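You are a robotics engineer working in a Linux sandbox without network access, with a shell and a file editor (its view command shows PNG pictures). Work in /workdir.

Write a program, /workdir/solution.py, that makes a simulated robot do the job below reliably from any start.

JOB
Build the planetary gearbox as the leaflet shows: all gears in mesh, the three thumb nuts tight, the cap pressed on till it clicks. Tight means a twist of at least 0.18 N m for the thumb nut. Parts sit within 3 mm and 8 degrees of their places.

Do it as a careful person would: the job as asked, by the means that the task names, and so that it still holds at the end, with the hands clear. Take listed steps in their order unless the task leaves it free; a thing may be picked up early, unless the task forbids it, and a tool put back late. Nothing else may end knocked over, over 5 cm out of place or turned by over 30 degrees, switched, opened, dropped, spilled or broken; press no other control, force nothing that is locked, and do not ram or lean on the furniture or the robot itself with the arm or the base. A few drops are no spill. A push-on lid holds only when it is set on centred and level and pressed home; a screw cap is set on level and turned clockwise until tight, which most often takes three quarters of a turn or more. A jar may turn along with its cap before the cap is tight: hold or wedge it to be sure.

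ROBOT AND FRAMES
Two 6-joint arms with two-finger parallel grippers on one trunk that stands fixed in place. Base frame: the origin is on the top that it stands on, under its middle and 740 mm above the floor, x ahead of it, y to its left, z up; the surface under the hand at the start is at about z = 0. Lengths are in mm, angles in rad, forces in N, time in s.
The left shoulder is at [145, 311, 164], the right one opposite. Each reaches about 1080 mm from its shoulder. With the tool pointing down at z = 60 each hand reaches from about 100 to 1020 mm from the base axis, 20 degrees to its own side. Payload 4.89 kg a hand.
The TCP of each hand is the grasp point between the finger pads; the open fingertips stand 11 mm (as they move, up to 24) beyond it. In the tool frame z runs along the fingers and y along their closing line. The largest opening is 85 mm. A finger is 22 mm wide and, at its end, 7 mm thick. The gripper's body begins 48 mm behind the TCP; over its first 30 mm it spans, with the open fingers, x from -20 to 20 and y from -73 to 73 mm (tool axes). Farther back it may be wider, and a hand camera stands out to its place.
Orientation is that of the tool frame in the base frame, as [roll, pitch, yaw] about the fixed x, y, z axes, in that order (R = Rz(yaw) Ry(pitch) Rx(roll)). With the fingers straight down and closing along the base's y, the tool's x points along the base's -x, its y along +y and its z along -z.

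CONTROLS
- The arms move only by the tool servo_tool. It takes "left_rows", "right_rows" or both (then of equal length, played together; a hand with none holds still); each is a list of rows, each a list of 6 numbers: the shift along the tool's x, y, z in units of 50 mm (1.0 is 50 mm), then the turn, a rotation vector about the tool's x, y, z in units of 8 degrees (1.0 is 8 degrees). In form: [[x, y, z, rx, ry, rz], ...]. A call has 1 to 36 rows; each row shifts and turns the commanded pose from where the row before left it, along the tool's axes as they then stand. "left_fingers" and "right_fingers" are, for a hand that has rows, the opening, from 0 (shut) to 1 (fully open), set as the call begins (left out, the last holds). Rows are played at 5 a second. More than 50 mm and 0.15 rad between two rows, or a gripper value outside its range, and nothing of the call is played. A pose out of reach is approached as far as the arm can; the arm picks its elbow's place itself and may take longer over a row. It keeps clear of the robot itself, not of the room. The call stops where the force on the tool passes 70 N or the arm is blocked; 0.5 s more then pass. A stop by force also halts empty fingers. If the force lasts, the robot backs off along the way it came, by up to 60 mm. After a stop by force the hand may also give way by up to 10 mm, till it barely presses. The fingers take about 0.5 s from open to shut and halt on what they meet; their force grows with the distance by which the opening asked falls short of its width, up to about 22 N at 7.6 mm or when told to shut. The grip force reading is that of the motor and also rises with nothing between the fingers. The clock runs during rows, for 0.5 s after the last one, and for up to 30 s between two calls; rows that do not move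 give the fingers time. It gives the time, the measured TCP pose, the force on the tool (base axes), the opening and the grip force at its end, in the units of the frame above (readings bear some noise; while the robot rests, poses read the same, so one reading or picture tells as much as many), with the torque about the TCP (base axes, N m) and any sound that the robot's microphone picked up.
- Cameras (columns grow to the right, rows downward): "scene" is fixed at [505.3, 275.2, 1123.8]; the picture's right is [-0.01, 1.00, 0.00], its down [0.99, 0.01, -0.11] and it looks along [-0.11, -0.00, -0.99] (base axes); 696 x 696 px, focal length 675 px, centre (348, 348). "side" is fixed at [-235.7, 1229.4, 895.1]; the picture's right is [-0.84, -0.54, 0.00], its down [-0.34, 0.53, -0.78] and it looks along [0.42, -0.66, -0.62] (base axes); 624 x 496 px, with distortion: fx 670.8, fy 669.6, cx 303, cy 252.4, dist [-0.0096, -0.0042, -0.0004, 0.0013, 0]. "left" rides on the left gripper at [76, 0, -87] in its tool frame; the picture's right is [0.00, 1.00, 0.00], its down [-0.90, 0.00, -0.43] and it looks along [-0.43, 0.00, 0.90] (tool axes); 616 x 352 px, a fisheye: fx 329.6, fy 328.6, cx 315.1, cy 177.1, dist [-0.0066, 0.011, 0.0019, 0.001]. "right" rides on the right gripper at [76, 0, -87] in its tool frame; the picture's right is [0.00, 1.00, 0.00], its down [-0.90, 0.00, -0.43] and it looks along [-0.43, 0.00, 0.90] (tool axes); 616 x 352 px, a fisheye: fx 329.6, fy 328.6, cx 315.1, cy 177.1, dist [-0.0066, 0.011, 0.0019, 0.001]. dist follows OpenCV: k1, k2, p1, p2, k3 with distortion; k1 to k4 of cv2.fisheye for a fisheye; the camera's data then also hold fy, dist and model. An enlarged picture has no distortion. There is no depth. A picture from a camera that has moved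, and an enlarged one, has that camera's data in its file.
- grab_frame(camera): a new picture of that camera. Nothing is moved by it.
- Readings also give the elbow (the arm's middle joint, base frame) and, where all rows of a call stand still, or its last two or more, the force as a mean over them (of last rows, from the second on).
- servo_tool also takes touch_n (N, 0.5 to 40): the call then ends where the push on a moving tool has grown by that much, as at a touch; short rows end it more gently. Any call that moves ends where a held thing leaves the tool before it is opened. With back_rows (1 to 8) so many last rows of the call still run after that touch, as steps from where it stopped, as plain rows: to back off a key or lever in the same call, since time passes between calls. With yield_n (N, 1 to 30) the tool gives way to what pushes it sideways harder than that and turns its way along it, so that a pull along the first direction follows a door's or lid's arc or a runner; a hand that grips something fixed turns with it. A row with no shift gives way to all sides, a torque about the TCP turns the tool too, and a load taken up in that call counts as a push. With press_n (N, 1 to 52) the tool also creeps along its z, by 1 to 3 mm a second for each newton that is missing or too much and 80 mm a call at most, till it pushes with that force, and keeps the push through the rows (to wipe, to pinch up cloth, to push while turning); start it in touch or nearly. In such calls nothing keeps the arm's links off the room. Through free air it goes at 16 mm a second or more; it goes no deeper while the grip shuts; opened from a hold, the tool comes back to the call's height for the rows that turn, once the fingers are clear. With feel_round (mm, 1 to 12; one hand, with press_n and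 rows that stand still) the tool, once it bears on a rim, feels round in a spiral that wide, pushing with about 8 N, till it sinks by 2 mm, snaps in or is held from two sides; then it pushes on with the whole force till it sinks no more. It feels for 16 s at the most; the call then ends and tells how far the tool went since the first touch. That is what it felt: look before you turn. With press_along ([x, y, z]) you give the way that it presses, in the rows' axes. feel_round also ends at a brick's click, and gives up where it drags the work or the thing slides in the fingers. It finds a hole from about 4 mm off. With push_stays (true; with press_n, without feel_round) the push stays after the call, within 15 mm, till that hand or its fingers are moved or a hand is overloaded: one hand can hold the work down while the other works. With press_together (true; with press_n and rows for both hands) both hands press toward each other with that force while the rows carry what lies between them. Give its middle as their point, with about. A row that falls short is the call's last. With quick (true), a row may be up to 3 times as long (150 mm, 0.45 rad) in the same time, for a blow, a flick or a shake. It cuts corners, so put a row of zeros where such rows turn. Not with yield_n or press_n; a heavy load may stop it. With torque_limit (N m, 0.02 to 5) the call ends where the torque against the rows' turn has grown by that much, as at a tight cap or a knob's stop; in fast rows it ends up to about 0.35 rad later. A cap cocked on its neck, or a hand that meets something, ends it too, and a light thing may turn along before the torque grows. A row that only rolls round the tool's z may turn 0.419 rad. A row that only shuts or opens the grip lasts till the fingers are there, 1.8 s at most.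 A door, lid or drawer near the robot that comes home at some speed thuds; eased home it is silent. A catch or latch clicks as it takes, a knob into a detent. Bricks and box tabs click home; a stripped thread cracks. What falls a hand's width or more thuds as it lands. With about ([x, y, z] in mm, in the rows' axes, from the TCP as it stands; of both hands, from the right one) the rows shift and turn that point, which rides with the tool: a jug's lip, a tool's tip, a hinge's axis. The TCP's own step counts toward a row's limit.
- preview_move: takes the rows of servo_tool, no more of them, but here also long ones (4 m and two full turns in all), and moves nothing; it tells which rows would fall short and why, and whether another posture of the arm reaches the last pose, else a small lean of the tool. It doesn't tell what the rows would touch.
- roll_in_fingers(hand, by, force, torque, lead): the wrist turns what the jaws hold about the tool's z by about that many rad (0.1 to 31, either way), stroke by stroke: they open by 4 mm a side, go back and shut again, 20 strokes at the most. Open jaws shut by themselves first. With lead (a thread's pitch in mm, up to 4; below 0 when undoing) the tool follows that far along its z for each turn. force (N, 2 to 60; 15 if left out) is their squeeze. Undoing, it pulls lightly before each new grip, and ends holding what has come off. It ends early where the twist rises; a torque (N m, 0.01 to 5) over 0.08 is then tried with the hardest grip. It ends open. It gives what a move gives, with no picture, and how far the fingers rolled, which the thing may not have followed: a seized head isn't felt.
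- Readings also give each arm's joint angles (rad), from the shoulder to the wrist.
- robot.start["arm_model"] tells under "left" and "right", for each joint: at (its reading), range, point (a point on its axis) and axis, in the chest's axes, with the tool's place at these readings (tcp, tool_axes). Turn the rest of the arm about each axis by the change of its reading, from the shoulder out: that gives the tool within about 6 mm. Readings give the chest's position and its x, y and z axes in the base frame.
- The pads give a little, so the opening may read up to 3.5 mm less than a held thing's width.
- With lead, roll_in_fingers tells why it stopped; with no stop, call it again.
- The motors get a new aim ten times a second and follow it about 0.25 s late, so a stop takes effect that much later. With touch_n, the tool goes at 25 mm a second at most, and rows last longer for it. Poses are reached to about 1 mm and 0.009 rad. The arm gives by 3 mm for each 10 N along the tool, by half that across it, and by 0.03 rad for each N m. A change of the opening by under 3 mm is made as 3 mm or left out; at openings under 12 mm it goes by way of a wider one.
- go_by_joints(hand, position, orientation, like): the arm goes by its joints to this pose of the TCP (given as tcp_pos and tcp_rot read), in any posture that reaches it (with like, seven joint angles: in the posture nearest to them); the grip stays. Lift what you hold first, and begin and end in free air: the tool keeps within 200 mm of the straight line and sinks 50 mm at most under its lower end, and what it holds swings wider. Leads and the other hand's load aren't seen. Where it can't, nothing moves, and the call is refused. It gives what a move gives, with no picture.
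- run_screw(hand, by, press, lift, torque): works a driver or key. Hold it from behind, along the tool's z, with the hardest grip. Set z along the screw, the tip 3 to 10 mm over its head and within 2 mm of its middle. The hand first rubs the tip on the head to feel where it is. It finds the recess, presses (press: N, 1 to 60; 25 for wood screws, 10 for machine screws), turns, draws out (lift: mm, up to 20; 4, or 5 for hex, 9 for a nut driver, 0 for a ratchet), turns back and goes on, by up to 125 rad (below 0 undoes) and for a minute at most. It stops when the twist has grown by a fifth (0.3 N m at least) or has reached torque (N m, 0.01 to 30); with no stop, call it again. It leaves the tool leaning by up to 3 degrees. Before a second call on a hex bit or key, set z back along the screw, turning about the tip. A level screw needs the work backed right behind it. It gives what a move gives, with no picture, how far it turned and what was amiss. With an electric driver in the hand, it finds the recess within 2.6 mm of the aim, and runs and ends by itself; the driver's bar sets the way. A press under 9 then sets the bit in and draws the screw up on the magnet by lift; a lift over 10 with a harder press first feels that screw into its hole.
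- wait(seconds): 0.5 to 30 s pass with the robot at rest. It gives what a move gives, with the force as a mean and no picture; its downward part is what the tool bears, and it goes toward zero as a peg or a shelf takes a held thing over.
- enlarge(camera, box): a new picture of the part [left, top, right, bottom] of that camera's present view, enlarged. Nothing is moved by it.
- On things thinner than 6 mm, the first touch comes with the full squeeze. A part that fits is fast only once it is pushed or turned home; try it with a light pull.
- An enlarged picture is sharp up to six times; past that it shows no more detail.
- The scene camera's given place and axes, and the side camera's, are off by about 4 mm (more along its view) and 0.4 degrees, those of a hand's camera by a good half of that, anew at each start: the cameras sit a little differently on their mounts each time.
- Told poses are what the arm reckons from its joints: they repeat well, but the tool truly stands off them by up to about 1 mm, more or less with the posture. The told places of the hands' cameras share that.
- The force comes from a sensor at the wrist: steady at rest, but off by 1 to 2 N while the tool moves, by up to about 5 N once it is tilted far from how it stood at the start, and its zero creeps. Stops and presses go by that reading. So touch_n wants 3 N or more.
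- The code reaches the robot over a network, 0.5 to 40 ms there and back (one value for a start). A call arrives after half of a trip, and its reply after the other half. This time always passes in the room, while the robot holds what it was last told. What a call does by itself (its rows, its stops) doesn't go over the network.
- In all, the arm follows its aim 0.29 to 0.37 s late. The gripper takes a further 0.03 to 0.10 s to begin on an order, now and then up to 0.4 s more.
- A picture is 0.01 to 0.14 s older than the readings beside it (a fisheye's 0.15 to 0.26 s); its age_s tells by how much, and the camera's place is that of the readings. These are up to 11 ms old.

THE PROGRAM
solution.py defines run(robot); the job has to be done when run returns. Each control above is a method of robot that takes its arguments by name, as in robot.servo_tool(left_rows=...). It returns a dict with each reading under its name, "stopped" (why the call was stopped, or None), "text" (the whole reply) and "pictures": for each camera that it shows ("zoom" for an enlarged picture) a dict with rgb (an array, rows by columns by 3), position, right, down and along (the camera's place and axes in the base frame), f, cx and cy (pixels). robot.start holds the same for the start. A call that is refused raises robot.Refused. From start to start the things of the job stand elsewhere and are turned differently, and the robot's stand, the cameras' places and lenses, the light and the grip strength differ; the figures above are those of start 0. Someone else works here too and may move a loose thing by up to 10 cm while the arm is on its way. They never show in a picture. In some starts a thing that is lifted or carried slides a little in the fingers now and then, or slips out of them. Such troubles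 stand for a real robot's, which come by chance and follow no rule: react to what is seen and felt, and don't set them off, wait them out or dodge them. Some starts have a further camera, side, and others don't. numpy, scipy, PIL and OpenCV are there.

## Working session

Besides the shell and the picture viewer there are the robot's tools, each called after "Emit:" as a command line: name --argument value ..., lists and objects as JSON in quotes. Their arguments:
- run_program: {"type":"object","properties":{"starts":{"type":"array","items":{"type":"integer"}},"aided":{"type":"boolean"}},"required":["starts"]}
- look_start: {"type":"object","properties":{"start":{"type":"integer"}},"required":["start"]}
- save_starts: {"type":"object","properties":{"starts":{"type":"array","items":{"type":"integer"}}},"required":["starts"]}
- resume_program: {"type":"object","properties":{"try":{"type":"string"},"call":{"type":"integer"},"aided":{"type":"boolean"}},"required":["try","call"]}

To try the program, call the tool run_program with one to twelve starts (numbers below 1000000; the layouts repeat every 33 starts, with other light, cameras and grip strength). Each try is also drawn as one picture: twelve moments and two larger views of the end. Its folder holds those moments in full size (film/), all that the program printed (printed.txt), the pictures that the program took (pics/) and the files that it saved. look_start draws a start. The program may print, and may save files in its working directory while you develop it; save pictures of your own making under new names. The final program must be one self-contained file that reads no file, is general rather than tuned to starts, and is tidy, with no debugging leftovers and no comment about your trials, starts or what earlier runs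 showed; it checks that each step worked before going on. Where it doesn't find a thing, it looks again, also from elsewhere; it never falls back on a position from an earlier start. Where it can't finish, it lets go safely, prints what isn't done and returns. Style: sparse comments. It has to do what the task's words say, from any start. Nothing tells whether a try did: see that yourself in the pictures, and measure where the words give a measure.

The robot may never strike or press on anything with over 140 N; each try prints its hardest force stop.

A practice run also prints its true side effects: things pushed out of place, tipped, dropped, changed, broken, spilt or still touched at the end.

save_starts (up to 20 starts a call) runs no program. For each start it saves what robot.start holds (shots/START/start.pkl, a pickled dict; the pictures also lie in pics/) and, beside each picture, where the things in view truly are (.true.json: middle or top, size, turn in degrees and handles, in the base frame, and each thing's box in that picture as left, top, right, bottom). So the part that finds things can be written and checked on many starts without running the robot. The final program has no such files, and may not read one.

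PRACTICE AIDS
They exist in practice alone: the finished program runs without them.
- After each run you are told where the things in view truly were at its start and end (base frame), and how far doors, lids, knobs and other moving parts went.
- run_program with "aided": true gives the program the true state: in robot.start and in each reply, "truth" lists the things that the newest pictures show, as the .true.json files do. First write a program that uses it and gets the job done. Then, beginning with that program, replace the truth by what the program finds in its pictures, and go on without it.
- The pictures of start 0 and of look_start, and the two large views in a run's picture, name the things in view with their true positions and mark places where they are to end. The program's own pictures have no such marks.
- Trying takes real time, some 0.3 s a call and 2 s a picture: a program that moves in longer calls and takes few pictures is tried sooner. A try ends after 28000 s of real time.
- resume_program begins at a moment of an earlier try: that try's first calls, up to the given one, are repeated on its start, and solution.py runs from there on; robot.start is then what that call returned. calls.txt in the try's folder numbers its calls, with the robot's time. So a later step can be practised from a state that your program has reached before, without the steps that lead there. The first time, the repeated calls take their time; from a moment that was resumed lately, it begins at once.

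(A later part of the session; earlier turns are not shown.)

View /workdir/view/o.png

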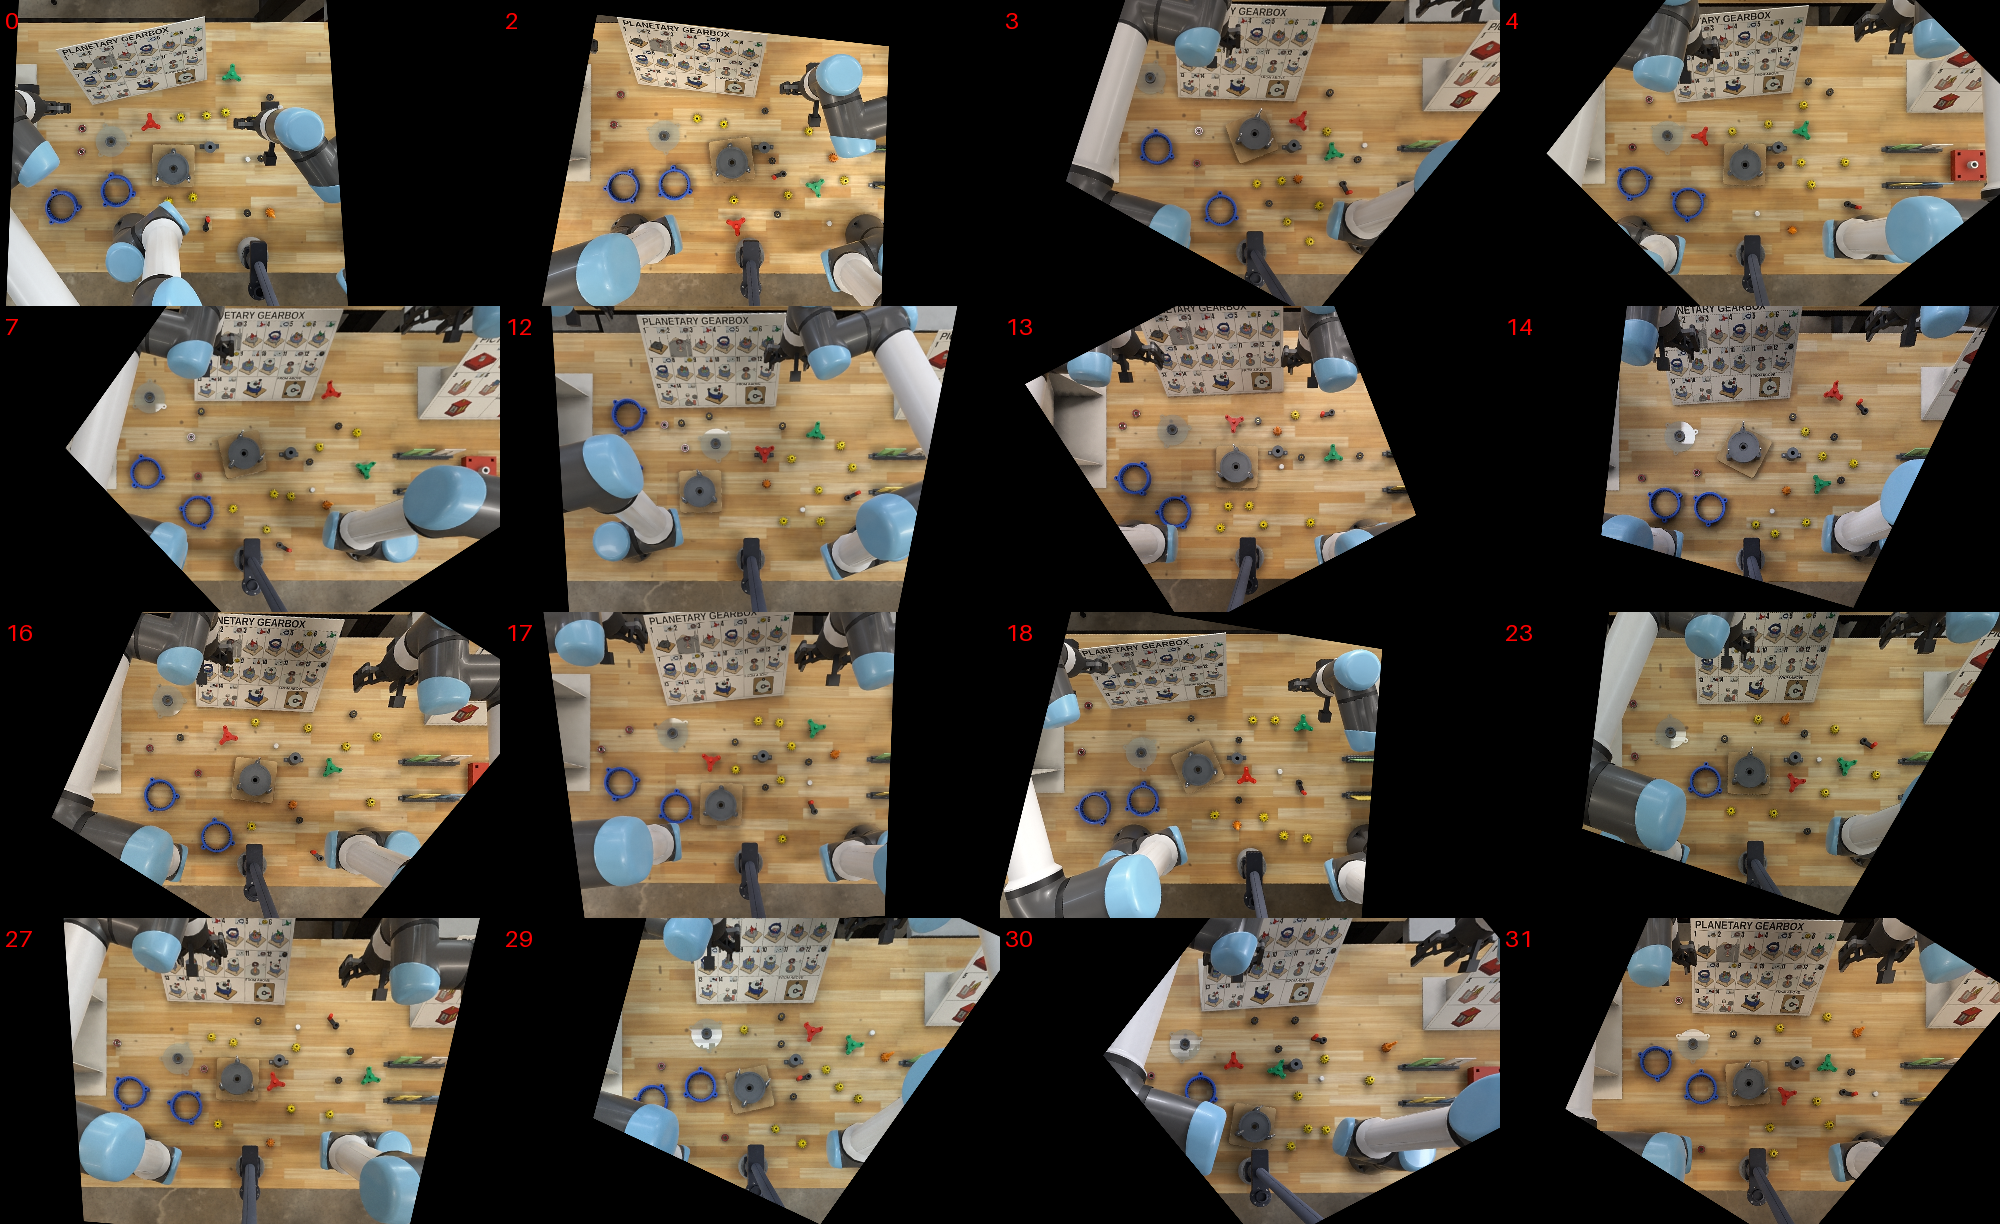

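```bash
cd /workdir && ls -la . src && cat src/a_geo.py src/b_shape.py src/d_view.py
```

```text
.:
total 84
drwxr-xr-x  8 agent agent 4096 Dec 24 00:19 .
drwxr-xr-x 22 root  root  4096 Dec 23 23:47 ..
-rw-r--r--  1 agent agent 2610 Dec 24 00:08 cal0.py
-rw-r--r--  1 agent agent 1396 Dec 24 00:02 dev0.py
-rw-r--r--  1 agent agent 1350 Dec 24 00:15 mod0.py
-rw-r--r--  1 agent agent 1487 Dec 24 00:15 mod1.py
-rw-r--r--  1 agent agent 7104 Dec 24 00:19 mod2.py
-rw-r--r--  1 agent agent 1762 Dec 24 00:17 mod3.py
-rw-r--r--  1 agent agent  681 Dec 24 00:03 mont.py
-rw-r--r--  1 agent agent  309 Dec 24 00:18 mount7.pkl
-rw-r--r--  1 agent agent  841 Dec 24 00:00 ortho.py
drwxr-xr-x  2 agent agent 4096 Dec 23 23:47 pics
drwxr-xr-x  9 agent agent 4096 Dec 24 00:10 runs
drwxr-xr-x 35 agent agent 4096 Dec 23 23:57 shots
-rw-r--r--  1 agent agent 5324 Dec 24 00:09 solution.py
drwxr-xr-x  2 agent agent 4096 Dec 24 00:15 src
drwxr-xr-x  3 agent agent 4096 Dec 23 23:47 start0
drwxr-xr-x  2 agent agent 4096 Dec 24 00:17 view

src:
total 24
drwxr-xr-x 2 agent agent 4096 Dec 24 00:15 .
drwxr-xr-x 8 agent agent 4096 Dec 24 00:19 ..
-rw-r--r-- 1 agent agent 1869 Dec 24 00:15 a_geo.py
-rw-r--r-- 1 agent agent 5550 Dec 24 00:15 b_shape.py
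-rw-r--r-- 1 agent agent 3022 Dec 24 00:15 d_view.py
"""Builds the two-stage planetary gearbox. Lengths are in mm, angles in rad."""
import functools
import itertools

import cv2
import numpy as np
from scipy.optimize import least_squares
from scipy.spatial.transform import Rotation

cv2.setNumThreads(1)
DEG = np.pi / 180
UP = np.array([0.0, 0.0, 1.0])


# ---------------------------------------------------------------- frames

def unit(v):
    v = np.asarray(v, float)
    return v / (np.linalg.norm(v, axis=-1, keepdims=True) + 1e-12)


def wrap(angle, period=2 * np.pi):
    return (angle + period / 2) % period - period / 2


def polar(r, angle, z=0.0):
    return np.stack(np.broadcast_arrays(r * np.cos(angle), r * np.sin(angle), z), -1).astype(float)


def turn(rotvec):
    return cv2.Rodrigues(np.asarray(rotvec, float))[0]


def rotvec(R):
    return Rotation.from_matrix(R[:3, :3]).as_rotvec()


def frame(p=(0, 0, 0), R=np.eye(3)):
    T = np.eye(4)
    T[:3, :3], T[:3, 3] = R, p
    return T


def upright(p=(0, 0, 0), yaw=0.0):
    return frame(p, turn(UP * yaw))


def downward(p=(0, 0, 0), yaw=0.0):
    """Tool pose with the fingers straight down and the hand camera on the side of yaw."""
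    return frame(p, turn(UP * yaw) @ np.diag([1.0, -1.0, -1.0]))


def inverse(T):
    return frame(-T[:3, :3].T @ T[:3, 3], T[:3, :3].T)


def apply(T, P):
    return np.asarray(P, float) @ T[:3, :3].T + T[:3, 3]


def shifted(T, by):
    return frame(T[:3, 3] + by, T[:3, :3])


def at_height(T, z):
    return shifted(T, UP * (z - T[2, 3]))


def turned_about(T, point, vec):
    R = turn(vec)
    return frame(point + R @ (T[:3, 3] - point), R @ T[:3, :3])


def yaw_of(T):
    return np.arctan2(T[1, 0], T[0, 0])


def tilt_of(T):
    return np.arccos(np.clip(T[2, 2], -1, 1))


def heading(v):
    return np.arctan2(v[1], v[0])


def flat_gap(a, b):
    return float(np.hypot(a[0] - b[0], a[1] - b[1]))


# ---------------------------------------------------------------- shapes of the parts

class Shape:
    """Edges of a part, with height maps of its top and underside to tell which edges are hidden."""
    CELL = 0.2

    def __init__(self, radius, height, fold, spacing):
        self.radius, self.height, self.fold, self.spacing = radius, height, fold, spacing
        self.half = int(radius / self.CELL) + 4
        n = 2 * self.half + 1
        self.top, self.under = np.full((n, n), -99, 'f4'), np.full((n, n), 999, 'f4')
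        self.points, self.tangents, self.walls = np.zeros((0, 3)), np.zeros((0, 3)), []

    def grid(self):
        axis = (np.arange(2 * self.half + 1, dtype='f4') - self.half) * self.CELL
        return np.meshgrid(axis, axis, indexing='ij', sparse=True)

    def solid(self, inside, low, high):
        self.top = np.where(inside, np.maximum(self.top, high), self.top).astype('f4')
        self.under = np.where(inside, np.minimum(self.under, low), self.under).astype('f4')

    def edge(self, points, tangents):
        self.points = np.vstack([self.points, points])
        self.tangents = np.vstack([self.tangents, np.broadcast_to(tangents, np.shape(points))])

    def between(self, a, b):
        a, b = np.asarray(a, float), np.asarray(b, float)
        n = max(1, round(np.linalg.norm(b - a) / self.spacing))
        return a + (np.arange(n)[:, None] + 0.5) / n * (b - a)

    def line(self, a, b):
        self.edge(self.between(a, b), unit(np.subtract(b, a)))

    def circle(self, r, z, at=(0, 0, 0)):
        n = 6 * max(2, round(r / self.spacing))
        angles = np.arange(n) * 2 * np.pi / n
        self.edge(polar(r, angles, z) + at, polar(1, angles + np.pi / 2))

    def lathe(self, profile, at=(0, 0, 0)):
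        """Body of revolution; the profile (r, z) runs from the outer foot up and inward."""
        x, y = self.grid()
        r = np.hypot(x - at[0], y - at[1])
        radii, heights = np.array(profile, float)[::-1].T
        self.solid((r >= radii[0]) & (r <= radii[-1]), heights.min(),
                   np.interp(r, radii + 1e-6 * np.arange(len(radii)), heights))
        for radius, z in profile:
            if radius > 0:
                self.circle(radius, z, at)
        for (r0, z0), (r1, z1) in zip(profile, profile[1:]):
            if r0 == r1 and z1 > z0:
                self.walls.append((np.asarray(at, float), r0, z0, z1))

    def prism(self, corners, low, high):
        corners = np.asarray(corners)[:, :2]
        mask = np.zeros(self.top.shape, 'u1')
        cv2.fillPoly(mask, [np.round((corners[:, ::-1] / self.CELL + self.half) * 16).astype('i4')], 1, shift=4)
        self.solid(mask > 0, low, high)
        for z in (low, high):
            for a, b in zip(corners, np.roll(corners, -1, 0)):
                self.line([*a, z], [*b, z])

    def teeth(self, count, phase, flank, low, high, roof):
        """Teeth with roof-shaped ends; the flank lists (radius, half width) from the inside out."""
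        x, y = self.grid()
        r, off = np.hypot(x, y), wrap(np.arctan2(y, x) - phase, 2 * np.pi / count)
        along, across = r * np.cos(off), abs(r * np.sin(off))
        radii, widths = np.array(flank).T
        width = np.interp(along, radii, widths, left=-1, right=-1)
        drop = roof * across / np.maximum(width, 0.1)
        self.solid(across <= width, low + drop, high - drop)
        for k in range(count):
            T = upright(yaw=phase + k * 2 * np.pi / count)
            self.line(*apply(T, [(radii[0], 0, high), (radii[-1], 0, high)]))
            for side, z in itertools.product((-1, 1), (low + roof, high - roof)):
                for (r0, w0), (r1, w1) in zip(flank, flank[1:]):
                    self.line(*apply(T, [(r0, side * w0, z), (r1, side * w1, z)]))

    def inside(self, P, slack=0.0):
        i, j = (np.clip(np.rint(P[..., k] / self.CELL).astype(int) + self.half, 0, 2 * self.half) for k in (0, 1))
        return (P[..., 2] < self.top[i, j] - slack) & (P[..., 2] > self.under[i, j] + slack)

    def finish(self):
        side = np.cross(self.tangents, UP) * 0.45
        real = ~(self.inside(self.points + side, -0.05) & self.inside(self.points - side, -0.05))
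        self.points, self.tangents = self.points[real], self.tangents[real]
        return self

    def hides(self, P, eye):
        rays = unit(eye - P).astype('f4')
        reach = min(2.2 * self.radius + self.height,
                    (self.height - min(P[:, 2].min(), 0)) / max(abs(rays[:, 2]).min(), 0.05))
        steps = np.concatenate([np.arange(0.8, 6, 0.6), np.arange(6, reach + 6, 1.5)]).astype('f4')
        return self.inside(P[:, None].astype('f4') + rays[:, None] * steps[:, None], 0.15).any(1)

    def edges(self, eye):
        """Points and tangents of the edges that are seen from eye, in the part's own frame."""
        points, tangents = [self.points], [self.tangents]
        for at, r, low, high in self.walls:
            gap = flat_gap(eye, at)
            if gap > r + 0.15 * abs(eye[2]):
                for side in (-1, 1):
                    foot = at + polar(r, heading(eye - at) + side * np.arccos(r / gap))
                    points.append(self.between(foot + UP * low, foot + UP * high))
                    tangents.append(np.broadcast_to(UP, points[-1].shape))
        points, tangents = np.vstack(points), np.vstack(tangents)
        side = unit(np.cross(tangents, eye - points)) * 0.3
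        seen = ~(self.hides(points + side, eye) & self.hides(points - side, eye))
        return points[seen], tangents[seen]


# ---------------------------------------------------------------- pictures and pose fitting

OPPONENT = np.array([[0.45, 0.45, 0.45], [0.9, -0.9, 0.0], [0.5, 0.5, -1.0]], 'f4')


class View:
    """A pinhole picture with its camera's place and axes (rows: right, down, along)."""

    def __init__(self, picture, eye=None, axes=None, zoom=1.0):
        self.rgb = np.ascontiguousarray(picture['rgb'])
        self.eye = np.asarray(picture['position'] if eye is None else eye, float)
        self.axes = unit([picture[k] for k in ('right', 'down', 'along')]) if axes is None else axes
        self.f = picture['f'] * zoom
        self.middle = np.array([picture['cx'], picture['cy']], float)
        self.screens = []

    def smooth(self):
        return cv2.GaussianBlur(cv2.transform(self.rgb.astype('f4'), OPPONENT), (0, 0), 0.9)

    def project(self, P):
        d = (np.asarray(P, float) - self.eye) @ self.axes.T
        return self.middle + self.f * d[..., :2] / np.maximum(d[..., 2:], 1.0)

    def on_plane(self, uv, z):
        d = (np.asarray(uv, float) - self.middle) / self.f @ self.axes[:2] + self.axes[2]
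        return self.eye + d * (z - self.eye[2]) / d[..., 2:]

    def scale(self, P):
        return self.f / max((P - self.eye) @ self.axes[2], 1.0)

    def covers(self, P, border=4):
        uv = self.project(P)
        return ((uv > border) & (uv < np.array(self.rgb.shape[1::-1]) - border)).all(-1)

    def shows(self, P):
        seen = self.covers(P)
        for screen in self.screens:
            seen &= ~screen(P, self.eye)
        return seen

    def edges(self, shape, T):
        P, along = shape.edges(apply(inverse(T), self.eye))
        seen = self.shows(apply(T, P))
        return P[seen], along[seen]

    def trace(self, T, P, along):
        uv = self.project(apply(T, P))
        return uv, unit(self.project(apply(T, P + 0.05 * along)) - uv)[:, ::-1] * [1, -1]

    def snap(self, uv, normal, reach):
        """Offset along each normal to the likeliest edge in the picture, and that edge's contrast."""
        steps = np.arange(-np.ceil(reach) - 1.5, np.ceil(reach) + 1.6, 0.5)
        line = uv[:, None] + steps[:, None] * normal[:, None]
        beside = (normal[:, ::-1] * [1, -1])[:, None]
        colour = sum(sample(self.smooth, line + k * beside) for k in (-1.5, 0, 1.5)) / 3
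        slope = np.linalg.norm(colour[:, 2:] - colour[:, :-2], axis=2)
        a, b, c, steps = slope[:, :-2], slope[:, 1:-1], slope[:, 2:], steps[2:-2]
        merit = np.where((b > a) & (b >= c), np.sqrt(b) * np.exp(-0.7 * (steps / reach) ** 2), 0)
        pick = np.arange(len(uv)), merit.argmax(1)
        a, b, c = a[pick], b[pick], c[pick]
        offset = steps[pick[1]] + np.clip(0.25 * (a - c) / (a - 2 * b + c - 1e-6), -0.5, 0.5)
        return offset, np.where(merit[pick] > 0, b, 0)


def sample(image, uv):
    uv = (uv - 0.5).astype('f4')
    return cv2.remap(image, uv[..., 0], uv[..., 1], cv2.INTER_LINEAR, borderMode=cv2.BORDER_REPLICATE)
```

```bash
cd /workdir && cat dev0.py mod2.py ortho.py mont.py && cat solution.py
```

```text
import numpy as np, time, pickle
from scipy.spatial.transform import Rotation as Rot
def down(yaw):
    c,s=np.cos(yaw),np.sin(yaw)
    return np.array([[c,s,0],[s,-c,0],[0,0,-1.]])
class H:
    def __init__(s,robot,n):
        s.r=robot; s.n=n; s.take(robot.start)
    def take(s,r):
        s.last=r; s.p=np.array(r[s.n+'_tcp_pos']); s.R=Rot.from_euler('xyz',r[s.n+'_tcp_rot']).as_matrix(); s.w=r[s.n+'_width']; s.F=np.array(r[s.n+'_force'])
    def rows(s,rows,fingers=None,**k):
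        a={s.n+'_rows':[list(map(float,x)) for x in rows]}
        if fingers is not None: a[s.n+'_fingers']=fingers/85
        t=time.time()
        r=s.r.servo_tool(**a,**k); s.take(r); s.dt=time.time()-t
        return r
    def go(s,p,R=None,step=40,still=0,**k):
        R=s.R if R is None else R
        p=np.array(p,float)
        rv=Rot.from_matrix(s.R.T@R).as_rotvec()
        n=int(max(1,np.ceil(np.linalg.norm(p-s.p)/step),np.ceil(np.linalg.norm(rv)/.14)))
        rows=[];Rc=s.R
        for i in range(n):
            rows.append([*(Rc.T@(p-s.p)/n/50),*(rv/n/np.radians(8))]); Rc=Rc@Rot.from_rotvec(rv/n).as_matrix()
        rows+=[[0]*6]*still
        for i in range(0,len(rows),36): r=s.rows(rows[i:i+36],**k)
        print('go',p,'err',(s.p-p).round(2),np.degrees(Rot.from_matrix(s.R@R.T).as_rotvec()).round(2),'n',n,'dt %.2f'%s.dt,'clock',r['clock'],'F',s.F,'w',s.w,r['stopped'])
        return r
from mod1 import *
EARS=np.radians([90,210,330]);PINS=np.radians([30,150,270])
def gear(s,p,z=0):
    s.teeth(12,0,[(11.8,p['w0']),(14,p['w1']),(15.5,p['w2']),(p['rt'],p['w3'])],z+p['tl'],z+p['th'],p['roof'])
G=dict(w0=1.7,w1=1.95,w2=1.5,w3=.55,rt=17.1,tl=0,th=10,roof=2)
def planet(p):
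    s=Shape(18,18,12,1.5); gear(s,p)
    s.lathe([(p['r0'],0),(p['r0'],p['z0']),(p['r1'],p['z0']),(p['r1'],p['z1']),(p['r2'],p['z2']),(p['r3'],p['z2'])]); return s
def sun(p):
    s=Shape(18,56,6,1.5); gear(s,p)
    s.lathe([(p['r0'],0),(p['r0'],p['z0']),(p['r1'],p['z0']),(p['r1'],p['z1']),(0,p['z1'])])
    s.prism(polar(p['rh'],np.arange(6)*60*DEG),p['z1'],p['z2'])
    s.lathe([(p['r2'],p['z2']),(p['r2'],p['z3']),(p['r3'],p['z4']),(0,p['z4'])]); return s
def carrier(p):
    s=Shape(39,47,3,2)
    s.lathe([(p['rd'],p['z0']),(p['rd'],p['z1']),(0,p['z1'])])
    s.lathe([(p['rs'],p['z1']),(p['rs'],p['zs']),(p['rs2'],p['zs2']),(0,p['zs2'])])
    for a in PINS:
        at=polar(p['R'],a); w=p['w']
        s.prism(apply(upright(yaw=a),[(5,-w,0),(30,-w,0),(30,w,0),(5,w,0)]),p['z0'],p['z1'])
        s.lathe([(w,p['z0']),(w,p['z1']),(p['rp'],p['z1']),(p['rp'],p['zp']),(p['rp2'],p['zp2']),(0,p['zp2'])],at)
    if 'tl' in p: gear(s,{**G,**p}); s.lathe([(11.7,0),(11.7,p['z0']),(0,p['z0'])])
    return s
def crank(p):
    s=Shape(45,32,1,1.5)
    s.lathe([(p['r'],0),(p['r'],p['h']),(0,p['h'])])
    w=p['w']; s.prism([(9,-w),(p['L'],-w),(p['L'],w),(9,w)],0,p['ha'])
    s.lathe([(p['rk'],p['ha']),(p['rk'],p['zk']),(p['rk2'],p['zk2']),(0,p['zk2'])],(p['xk'],0,0))
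    s.finish(); c=polar(p['rh'],np.arange(7)*60*DEG,p['h'])
    for a,b in zip(c,c[1:]): s.line(a,b)
    s.finish=lambda:s; return s
def nut(p):
    s=Shape(14,22,7,1.2); a=np.arange(64)*2*np.pi/64
    s.prism(polar(p['r']+p['a']*np.cos(8*a)+p['b']*np.cos(16*a),a),p['z0'],p['z1'])
    s.lathe([(p['rn'],0),(p['rn'],p['z0']),(0,p['z0'])])
    s.finish(); s.circle(p['rb'],p['z1']); s.circle(p['rh'],p['zh'])
    s.finish=lambda:s; return s
def cap(p):
    s=Shape(11,14,0,1.2); s.lathe([(p['r'],0),(p['r'],p['z0']),(p['r1'],p['z1']),(0,p['z1'])]); return s
def holder(p):
    s=Shape(21,36,0,2); s.lathe([(p['r'],0),(p['r'],p['z0']),(p['r1'],p['z0']),(p['r2'],p['z1'])]); return s
def bearing(p):
    s=Shape(15,8,0,1.5); s.lathe([(p['r'],.3),(p['r'],p['z0']),(p['r3'],p['z0'])]); s.finish()
    s.circle(p['r1'],p['z1']);s.circle(p['r2'],p['z1']); s.finish=lambda:s; return s
def ring(p):
    s=Shape(70,24,3,3); s.lathe([(p['r'],0),(p['r'],p['h']),(p['ri'],p['h'])])
    for a in EARS: s.lathe([(p['re'],0),(p['re'],p['h']),(p['rh'],p['h'])],polar(p['R'],a))
    s.teeth(36,0,[(p['rt'],p['w0']),(48,p['w1'])],p['tl'],p['th'],p['roof']); return s
def lid(p):
    s=Shape(70,15,3,2.5); s.lathe([(p['r'],0),(p['r'],p['h']),(p['rb'],p['h']),(p['rb'],p['z']),(p['rc'],p['z']),(p['rp'],p['zc']),(p['rp'],p['zp']),(p['r0'],p['zp'])])
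    for a in EARS: s.lathe([(p['re'],0),(p['re'],p['h']),(p['rh'],p['h'])],polar(p['R'],a))
    return s
def base(p):
    s=Shape(70,110,3,2.5); s.lathe([(p['r'],p['zl']),(p['r'],p['h']),(p['ri'],p['h']),(p['ri'],p['z']),(p['rc'],p['z']),(p['rp'],p['zc']),(p['rp'],p['zp']),(p['r0'],p['zp'])])
    for a in EARS: s.lathe([(p['re'],10),(p['re'],p['h']),(p['rs'],p['h']),(p['rs'],p['zs']),(p['rs2'],p['zs2']),(0,p['zs2'])],polar(p['R'],a))
    return s
sc=pickle.load(open('shots/1/start.pkl','rb'))['pictures']['scene']
CA=dict(rd=16,z0=18.5,z1=23.5,rs=6,zs=37.3,rs2=4.6,zs2=38.8,R=30,w=8,rp=4,zp=38.3,rp2=2.8,zp2=39.7)
S={'planet':(planet,dict(G,r0=11.7,z0=10,r1=8,z1=17.5,r2=7.5,z2=18,r3=4.2),(306.2,-99,-163),['planet']),
'sun':(sun,dict(G,r0=11.2,z0=17,r1=6,z1=36,rh=5.7,z2=46,r2=3.7,z3=55,r3=2.7,z4=56),(158.3,-150,-136),['sun']),
'mc':(carrier,dict(CA,tl=0,th=10),(175.6,-58.6,-150),['mc']),
'oc':(carrier,{k:v+7.5*(k[0]=='z') for k,v in CA.items()},(121,173.8,-164),['oc']),
'crank':(crank,dict(r=11,h=12,w=7,L=43,ha=6,rk=6.5,zk=30.5,rk2=5,zk2=32,xk=36,rh=6),(586.9,-126.6,-73),['crank']),
'nut':(nut,dict(r=11.7,a=.8,b=.15,z0=6.5,z1=17.3,rn=7,rb=4.3,rh=3.2,zh=17.5),None,['nut']),
'cap':(cap,dict(r=9,z0=9.8,r1=7,z1=11.2),None,['cap']),
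'holder':(holder,dict(r=19,z0=32,r1=7.5,r2=6.5,z1=31),None,['holder']),
'bearing':(bearing,dict(r=14,z0=7.7,r3=6,r1=12.2,r2=8.2,z1=8),(519,172,0),['bearing']),
'ring':(ring,dict(r=55,h=23.6,ri=48,re=8.4,rh=3.4,R=60,rt=42.8,w0=.7,w1=2.8,tl=4,th=18,roof=3),(248.2,263.4,-93),['ring']),
'lid':(lid,dict(r=55,h=3,rb=19,z=15,rc=15.3,rp=14.2,zc=14,zp=9.5,r0=7.5,re=8.5,rh=3.4,R=60),(427.6,346.1,-7),['lid','boss']),
'base':(base,dict(r=55,zl=36,h=45.8,ri=48,z=43.4,rc=15.3,rp=14.2,zc=42.4,zp=38.4,r0=8,re=8.5,rs=3,zs=108,rs2=2,zs2=109,R=60),(319.6,90.6,-89),['base','pocket','post'])}
def tri(name,fn,z):
    P=[]
    v=max(views(name),key=lambda v:unit(v.eye-v.on_plane(np.array([308,308.]),0))[2])
    m=fn(v.rgb.astype(float)).astype('u1'); m=cv2.morphologyEx(m,cv2.MORPH_OPEN,np.ones((7,7)))
    n,l,st,c=cv2.connectedComponentsWithStats(m); i=1+st[1:,4].argmax(); return v.on_plane(c[i]+.5,z)[:2]
def fit(name):
    fn,p0,pose,names=S[name]; V=views(*names); keys=list(p0)
    if pose is None:
        pose=(*tri(name,lambda c:c[...,2]>c[...,0]*.75,{'nut':15,'cap':5,'holder':16}[name]),0)
    x=np.r_[pose,[p0[k] for k in keys]].astype(float); x0=x.copy()
    T=lambda x:upright((x[0],x[1],0),x[2]*DEG)
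    if name=='nut':
        s=fn(p0).finish(); sc=[]
        for y in range(0,52,2):
            x[2]=y; sc.append(sum(np.sqrt(v.snap(*v.trace(T(x),*v.edges(s,T(x))),4)[1]).mean() for v in V))
        x[2]=2*np.argmax(sc)
    from scipy.spatial import cKDTree
    for it,w in enumerate((1.5,1,1,.7,.5,.35,.25)):
        s=fn(dict(zip(keys,x[3:]))).finish()
        ds=[fn(dict(zip(keys,x[3:]+.01*e))).finish() for e in np.eye(len(keys))]
        for d in ds: d.hides=lambda P,e:np.zeros(len(P),bool)
        J=[];r=[];Wt=[]
        for v in V:
            P,t=v.edges(s,T(x))
            if len(P)==0: continue
            uv,n=v.trace(T(x),P,t); sc=v.scale(T(x)[:3,3]); reach=max(2,w*sc); o,c=v.snap(uv,n,reach)
            cols=[np.sum((v.project(apply(T(x+.01*e),P))-uv)*n,1)*100 for e in np.eye(len(x))[:3]]
            for d in ds:
                Q=d.edges(apply(inverse(T(x)),v.eye))[0]; dd,i=cKDTree(Q).query(P)
                cols.append(np.sum((v.project(apply(T(x),Q[i]))-uv)*n,1)*100*(dd<.03))
            J.append(np.array(cols).T/sc); r.append(o/sc); Wt.append(c*c/(c*c+9)/(1+(o/reach*2)**2))
        J,r,Wt=np.vstack(J),np.concatenate(r),np.concatenate(Wt)
        lam=np.r_[1e-3,1e-3,1e-3,np.full(len(keys),.3 if it else 100)]
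        x+=np.linalg.solve(J.T@(J*Wt[:,None])+np.diag(lam+.3),J.T@(Wt*r)-lam*(x-x0)*.2)
    print(name,x[:3],' '.join(f'{k}={v:.2f}' for k,v in zip(keys,x[3:])),'rms %.3f'%np.sqrt((Wt*r*r).sum()/Wt.sum()))
    ims=[]
    for v in V:
        im=Image.fromarray(v.rgb); d=ImageDraw.Draw(im)
        for u in v.project(apply(T(x),v.edges(s,T(x))[0])): d.rectangle([u[0]-1,u[1]-1,u[0]+.5,u[1]+.5],fill='cyan')
        ims.append(im)
    for i,im in enumerate(ims): im.save(f'view/f_{name}{i}.png')
for n in sys.argv[1:] or S: fit(n)
import pickle, numpy as np, cv2, sys
from PIL import Image, ImageDraw
def ortho(p,x0,x1,y0,y1,res,z=0):
    xs=np.arange(x1,x0,-res); ys=np.arange(y1,y0,-res)
    X,Y=np.meshgrid(xs,ys,indexing='ij')
    d=np.stack([X,Y,X*0+z],-1)-p['position']
    w=d@p['along']
    u=p['cx']+p['f']*(d@p['right'])/w; v=p['cy']+p.get('fy',p['f'])*(d@p['down'])/w
    return cv2.remap(p['rgb'],(u-.5).astype('f4'),(v-.5).astype('f4'),cv2.INTER_LINEAR)
if __name__=='__main__':
    S=[6,8,9,10,21,24,25,26,28,32,11,19]
    W=Image.new('RGB',(600*3,367*4))
    for i,s in enumerate(S):
        d=pickle.load(open(f'shots/{s}/start.pkl','rb'))
        im=Image.fromarray(ortho(d['pictures']['scene'],-200,900,-900,900,3))
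        ImageDraw.Draw(im).text((5,5),str(s),fill='red',font_size=24)
        W.paste(im,(600*(i%3),367*(i//3)))
    W.save('view/o.png')
import sys,glob
from PIL import Image, ImageDraw
def mont(fs,out,cols=3,size=None):
    ims=[Image.open(f).convert('RGB') for f in fs]
    if size: ims=[i.resize((int(i.width*size/max(i.size)),int(i.height*size/max(i.size))),Image.LANCZOS) for i in ims]
    w=max(i.width for i in ims);h=max(i.height for i in ims)
    cols=min(cols,len(ims))
    W=Image.new('RGB',(w*cols,h*((len(ims)+cols-1)//cols)))
    for k,i in enumerate(ims):
        ImageDraw.Draw(i).text((3,3),fs[k].split('/')[-1][:-4],fill='magenta',font_size=14)
        W.paste(i,(w*(k%cols),h*(k//cols)))
    W.save(out)
if __name__=='__main__':
    mont(sys.argv[3:],'view/m.png',int(sys.argv[1]),int(sys.argv[2]))
import numpy as np, time, pickle
from scipy.spatial.transform import Rotation as Rot
def down(yaw):
    c,s=np.cos(yaw),np.sin(yaw)
    return np.array([[c,s,0],[s,-c,0],[0,0,-1.]])
class H:
    def __init__(s,robot,n):
        s.r=robot; s.n=n; s.take(robot.start)
    def take(s,r):
        s.last=r; s.p=np.array(r[s.n+'_tcp_pos']); s.R=Rot.from_euler('xyz',r[s.n+'_tcp_rot']).as_matrix(); s.w=r[s.n+'_width']; s.F=np.array(r[s.n+'_force'])
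    def rows(s,rows,fingers=None,**k):
        a={s.n+'_rows':[list(map(float,x)) for x in rows]}
        if fingers is not None: a[s.n+'_fingers']=fingers/85
        t=time.time()
        r=s.r.servo_tool(**a,**k); s.take(r); s.dt=time.time()-t
        return r
    def go(s,p,R=None,step=40,still=0,**k):
        R=s.R if R is None else R
        p=np.array(p,float)
        rv=Rot.from_matrix(s.R.T@R).as_rotvec()
        n=int(max(1,np.ceil(np.linalg.norm(p-s.p)/step),np.ceil(np.linalg.norm(rv)/.14)))
        rows=[];Rc=s.R
        for i in range(n):
            rows.append([*(Rc.T@(p-s.p)/n/50),*(rv/n/np.radians(8))]); Rc=Rc@Rot.from_rotvec(rv/n).as_matrix()
        rows+=[[0]*6]*still
        for i in range(0,len(rows),36): r=s.rows(rows[i:i+36],**k)
        print('go',p,'err',(s.p-p).round(2),np.degrees(Rot.from_matrix(s.R@R.T).as_rotvec()).round(2),'n',n,'dt %.2f'%s.dt,'clock',r['clock'],'F',s.F,'w',s.w,r['stopped'])
        return r
import sys
def run(robot):
    sys.stdout=open('log.txt','w')
    np.set_printoptions(precision=2,suppress=True,linewidth=200)
    sc=robot.start['pictures']['scene']
    def back(u,v,z):
        d=sc['along']+sc['right']*(u-sc['cx'])/sc['f']+sc['down']*(v-sc['cy'])/sc['f']
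        return sc['position']+d*(z-sc['position'][2])/d[2]
    B=np.array([319.6,90.6,0.])
    parts={'base':((319.6,90.6,60),85),'pocket':((319.6,90.6,40),22),'post':((380,91.6,100),18),'oc':((119,181,24),48),'mc':((173,-52,20),48),'planet':((306,-99,9),22),'sun':((159,-150,28),33),'crank':((592,-141,16),35),
      'nut':(back(506,308,6),18),'cap':(back(502,346,6),15),'holder':(back(411,327,20),40),'ring':((255,263,12),82),'lid':((429,353,8),82),'boss':((429,353,8),32),'bearing':((519,172,4),20)}
    data=[]
    hs={n:H(robot,n) for n in ('left','right')}
    def shot(h,name):
        X,rad=parts[name]
        cam=h.p+h.R@[76,0,-87]; d=h.R.T@(np.array(X)-cam)
        x=d[1]; y=d@[-.9027,0,-.4302]; w=d@[-.4302,0,.9027]
        rr=np.hypot(x,y); th=np.arctan2(rr,w); u=315+329*th*x/rr; v=177+329*th*y/rr
        hb=329*np.arctan(rad/np.linalg.norm(d))
        hv=min(hb,v,352-v); hu=min(hb,u,616-u)
        if min(hu,hv)<1: print('out',name,u,v); return
        try: p=robot.enlarge(camera=h.n,box=[u-hu,v-hv,u+hu,v+hv])['pictures']['zoom']
        except robot.Refused as e: print('refused',e); return
        print('box',name,u,v,hu,hv,p['f'],p['cx'],p['cy'])
        data.append((h.n,{k:v for k,v in h.last.items() if k!='pictures'},p,name))
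    for n,h in hs.items():
        h.go([h.p[0],h.p[1],400]); h.go([400,450*(1 if n=='left' else -1),400])
    rng=np.random.default_rng(0)
    for n in ('right','left'):
        h=hs[n]; sg=1 if n=='right' else -1
        h.go(B+[0,0,200])
        for yaw,z,tx,ty in [(0,140,0,0),(0,220,0,0),(0,160,20,0),(0,160,-20,0),(0,160,0,20),(90,140,0,0),(180,140,0,0)]:
            h.go(B+[0,0,z],down(np.pi+sg*np.radians(yaw))@Rot.from_rotvec(np.radians([tx,ty,0])).as_matrix(),still=2); shot(h,'base')
        h.go(B+[0,0,160],down(np.pi+sg*np.pi/2)); h.go(B+[0,0,160],down(np.pi),fingers=0)
        for dy in (30,):
            h.go(B+[0,dy,80]); r=h.rows([[0,0,1/50,0,0,0]]*25,touch_n=4); print('touch',r['text'])
        h.go(B+[0,0,160],fingers=85)
        def at(x,y,names,z=150):
            h.go([x,y,z],down(np.pi),still=2)
            for k in names.split(): shot(h,k)
        if n=='right':
            at(390,90,'pocket planet nut cap post')
            at(260,90,'pocket post mc sun planet nut cap oc ring')
            at(240,-52,'mc sun oc planet nut cap holder pocket')
            at(230,-150,'sun mc oc nut cap')
            at(375,-99,'planet holder post')
            at(370,-185,'cap')
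            at(430,-215,'nut crank')
            at(520,-250,'crank')
            at(650,-280,'crank')
            at(650,-240,'crank',z=330)
            h.go([420,-250,330]); h.go([420,-330,150],fingers=0)
            for w in (0,20,40,85):
                h.go([420,-330,35],fingers=w); r=h.rows([[0,0,1.5/50,0,0,0]]*25,touch_n=4); print('table',w,h.w,h.p,h.F)
            h.go([420,-330,150])
            for st,n_ in ((2.2,2),(3,2),(5,2),(8,2),(3,1),(6,1)):
                E=[]
                for i in range(6):
                    d=rng.normal(size=2)*.6
                    r=h.rows([[d[0]/50,d[1]/50,-st*n_/50,0,0,0]]+[[0,0,st/50,0,0,0]]*n_)
                    acc=h.R@[d[0],d[1],0]+(acc if i else 0); E.append(h.p-acc)
                print('settle',st,n_,np.std(E,0),(np.array(E)-np.mean(E,0)).T)
        else:
            at(325,263,'ring lid boss bearing')
            at(440,200,'bearing lid boss')
            at(495,360,'lid boss bearing')
            at(320,420,'ring')
            at(320,130,'ring')
            at(190,130,'oc')
            h.go([320,130,200])
        h.go([400,450*(1 if n=='left' else -1),400])
    pickle.dump(data,open('cal.pkl','wb'))
    sys.stdout.flush()
```

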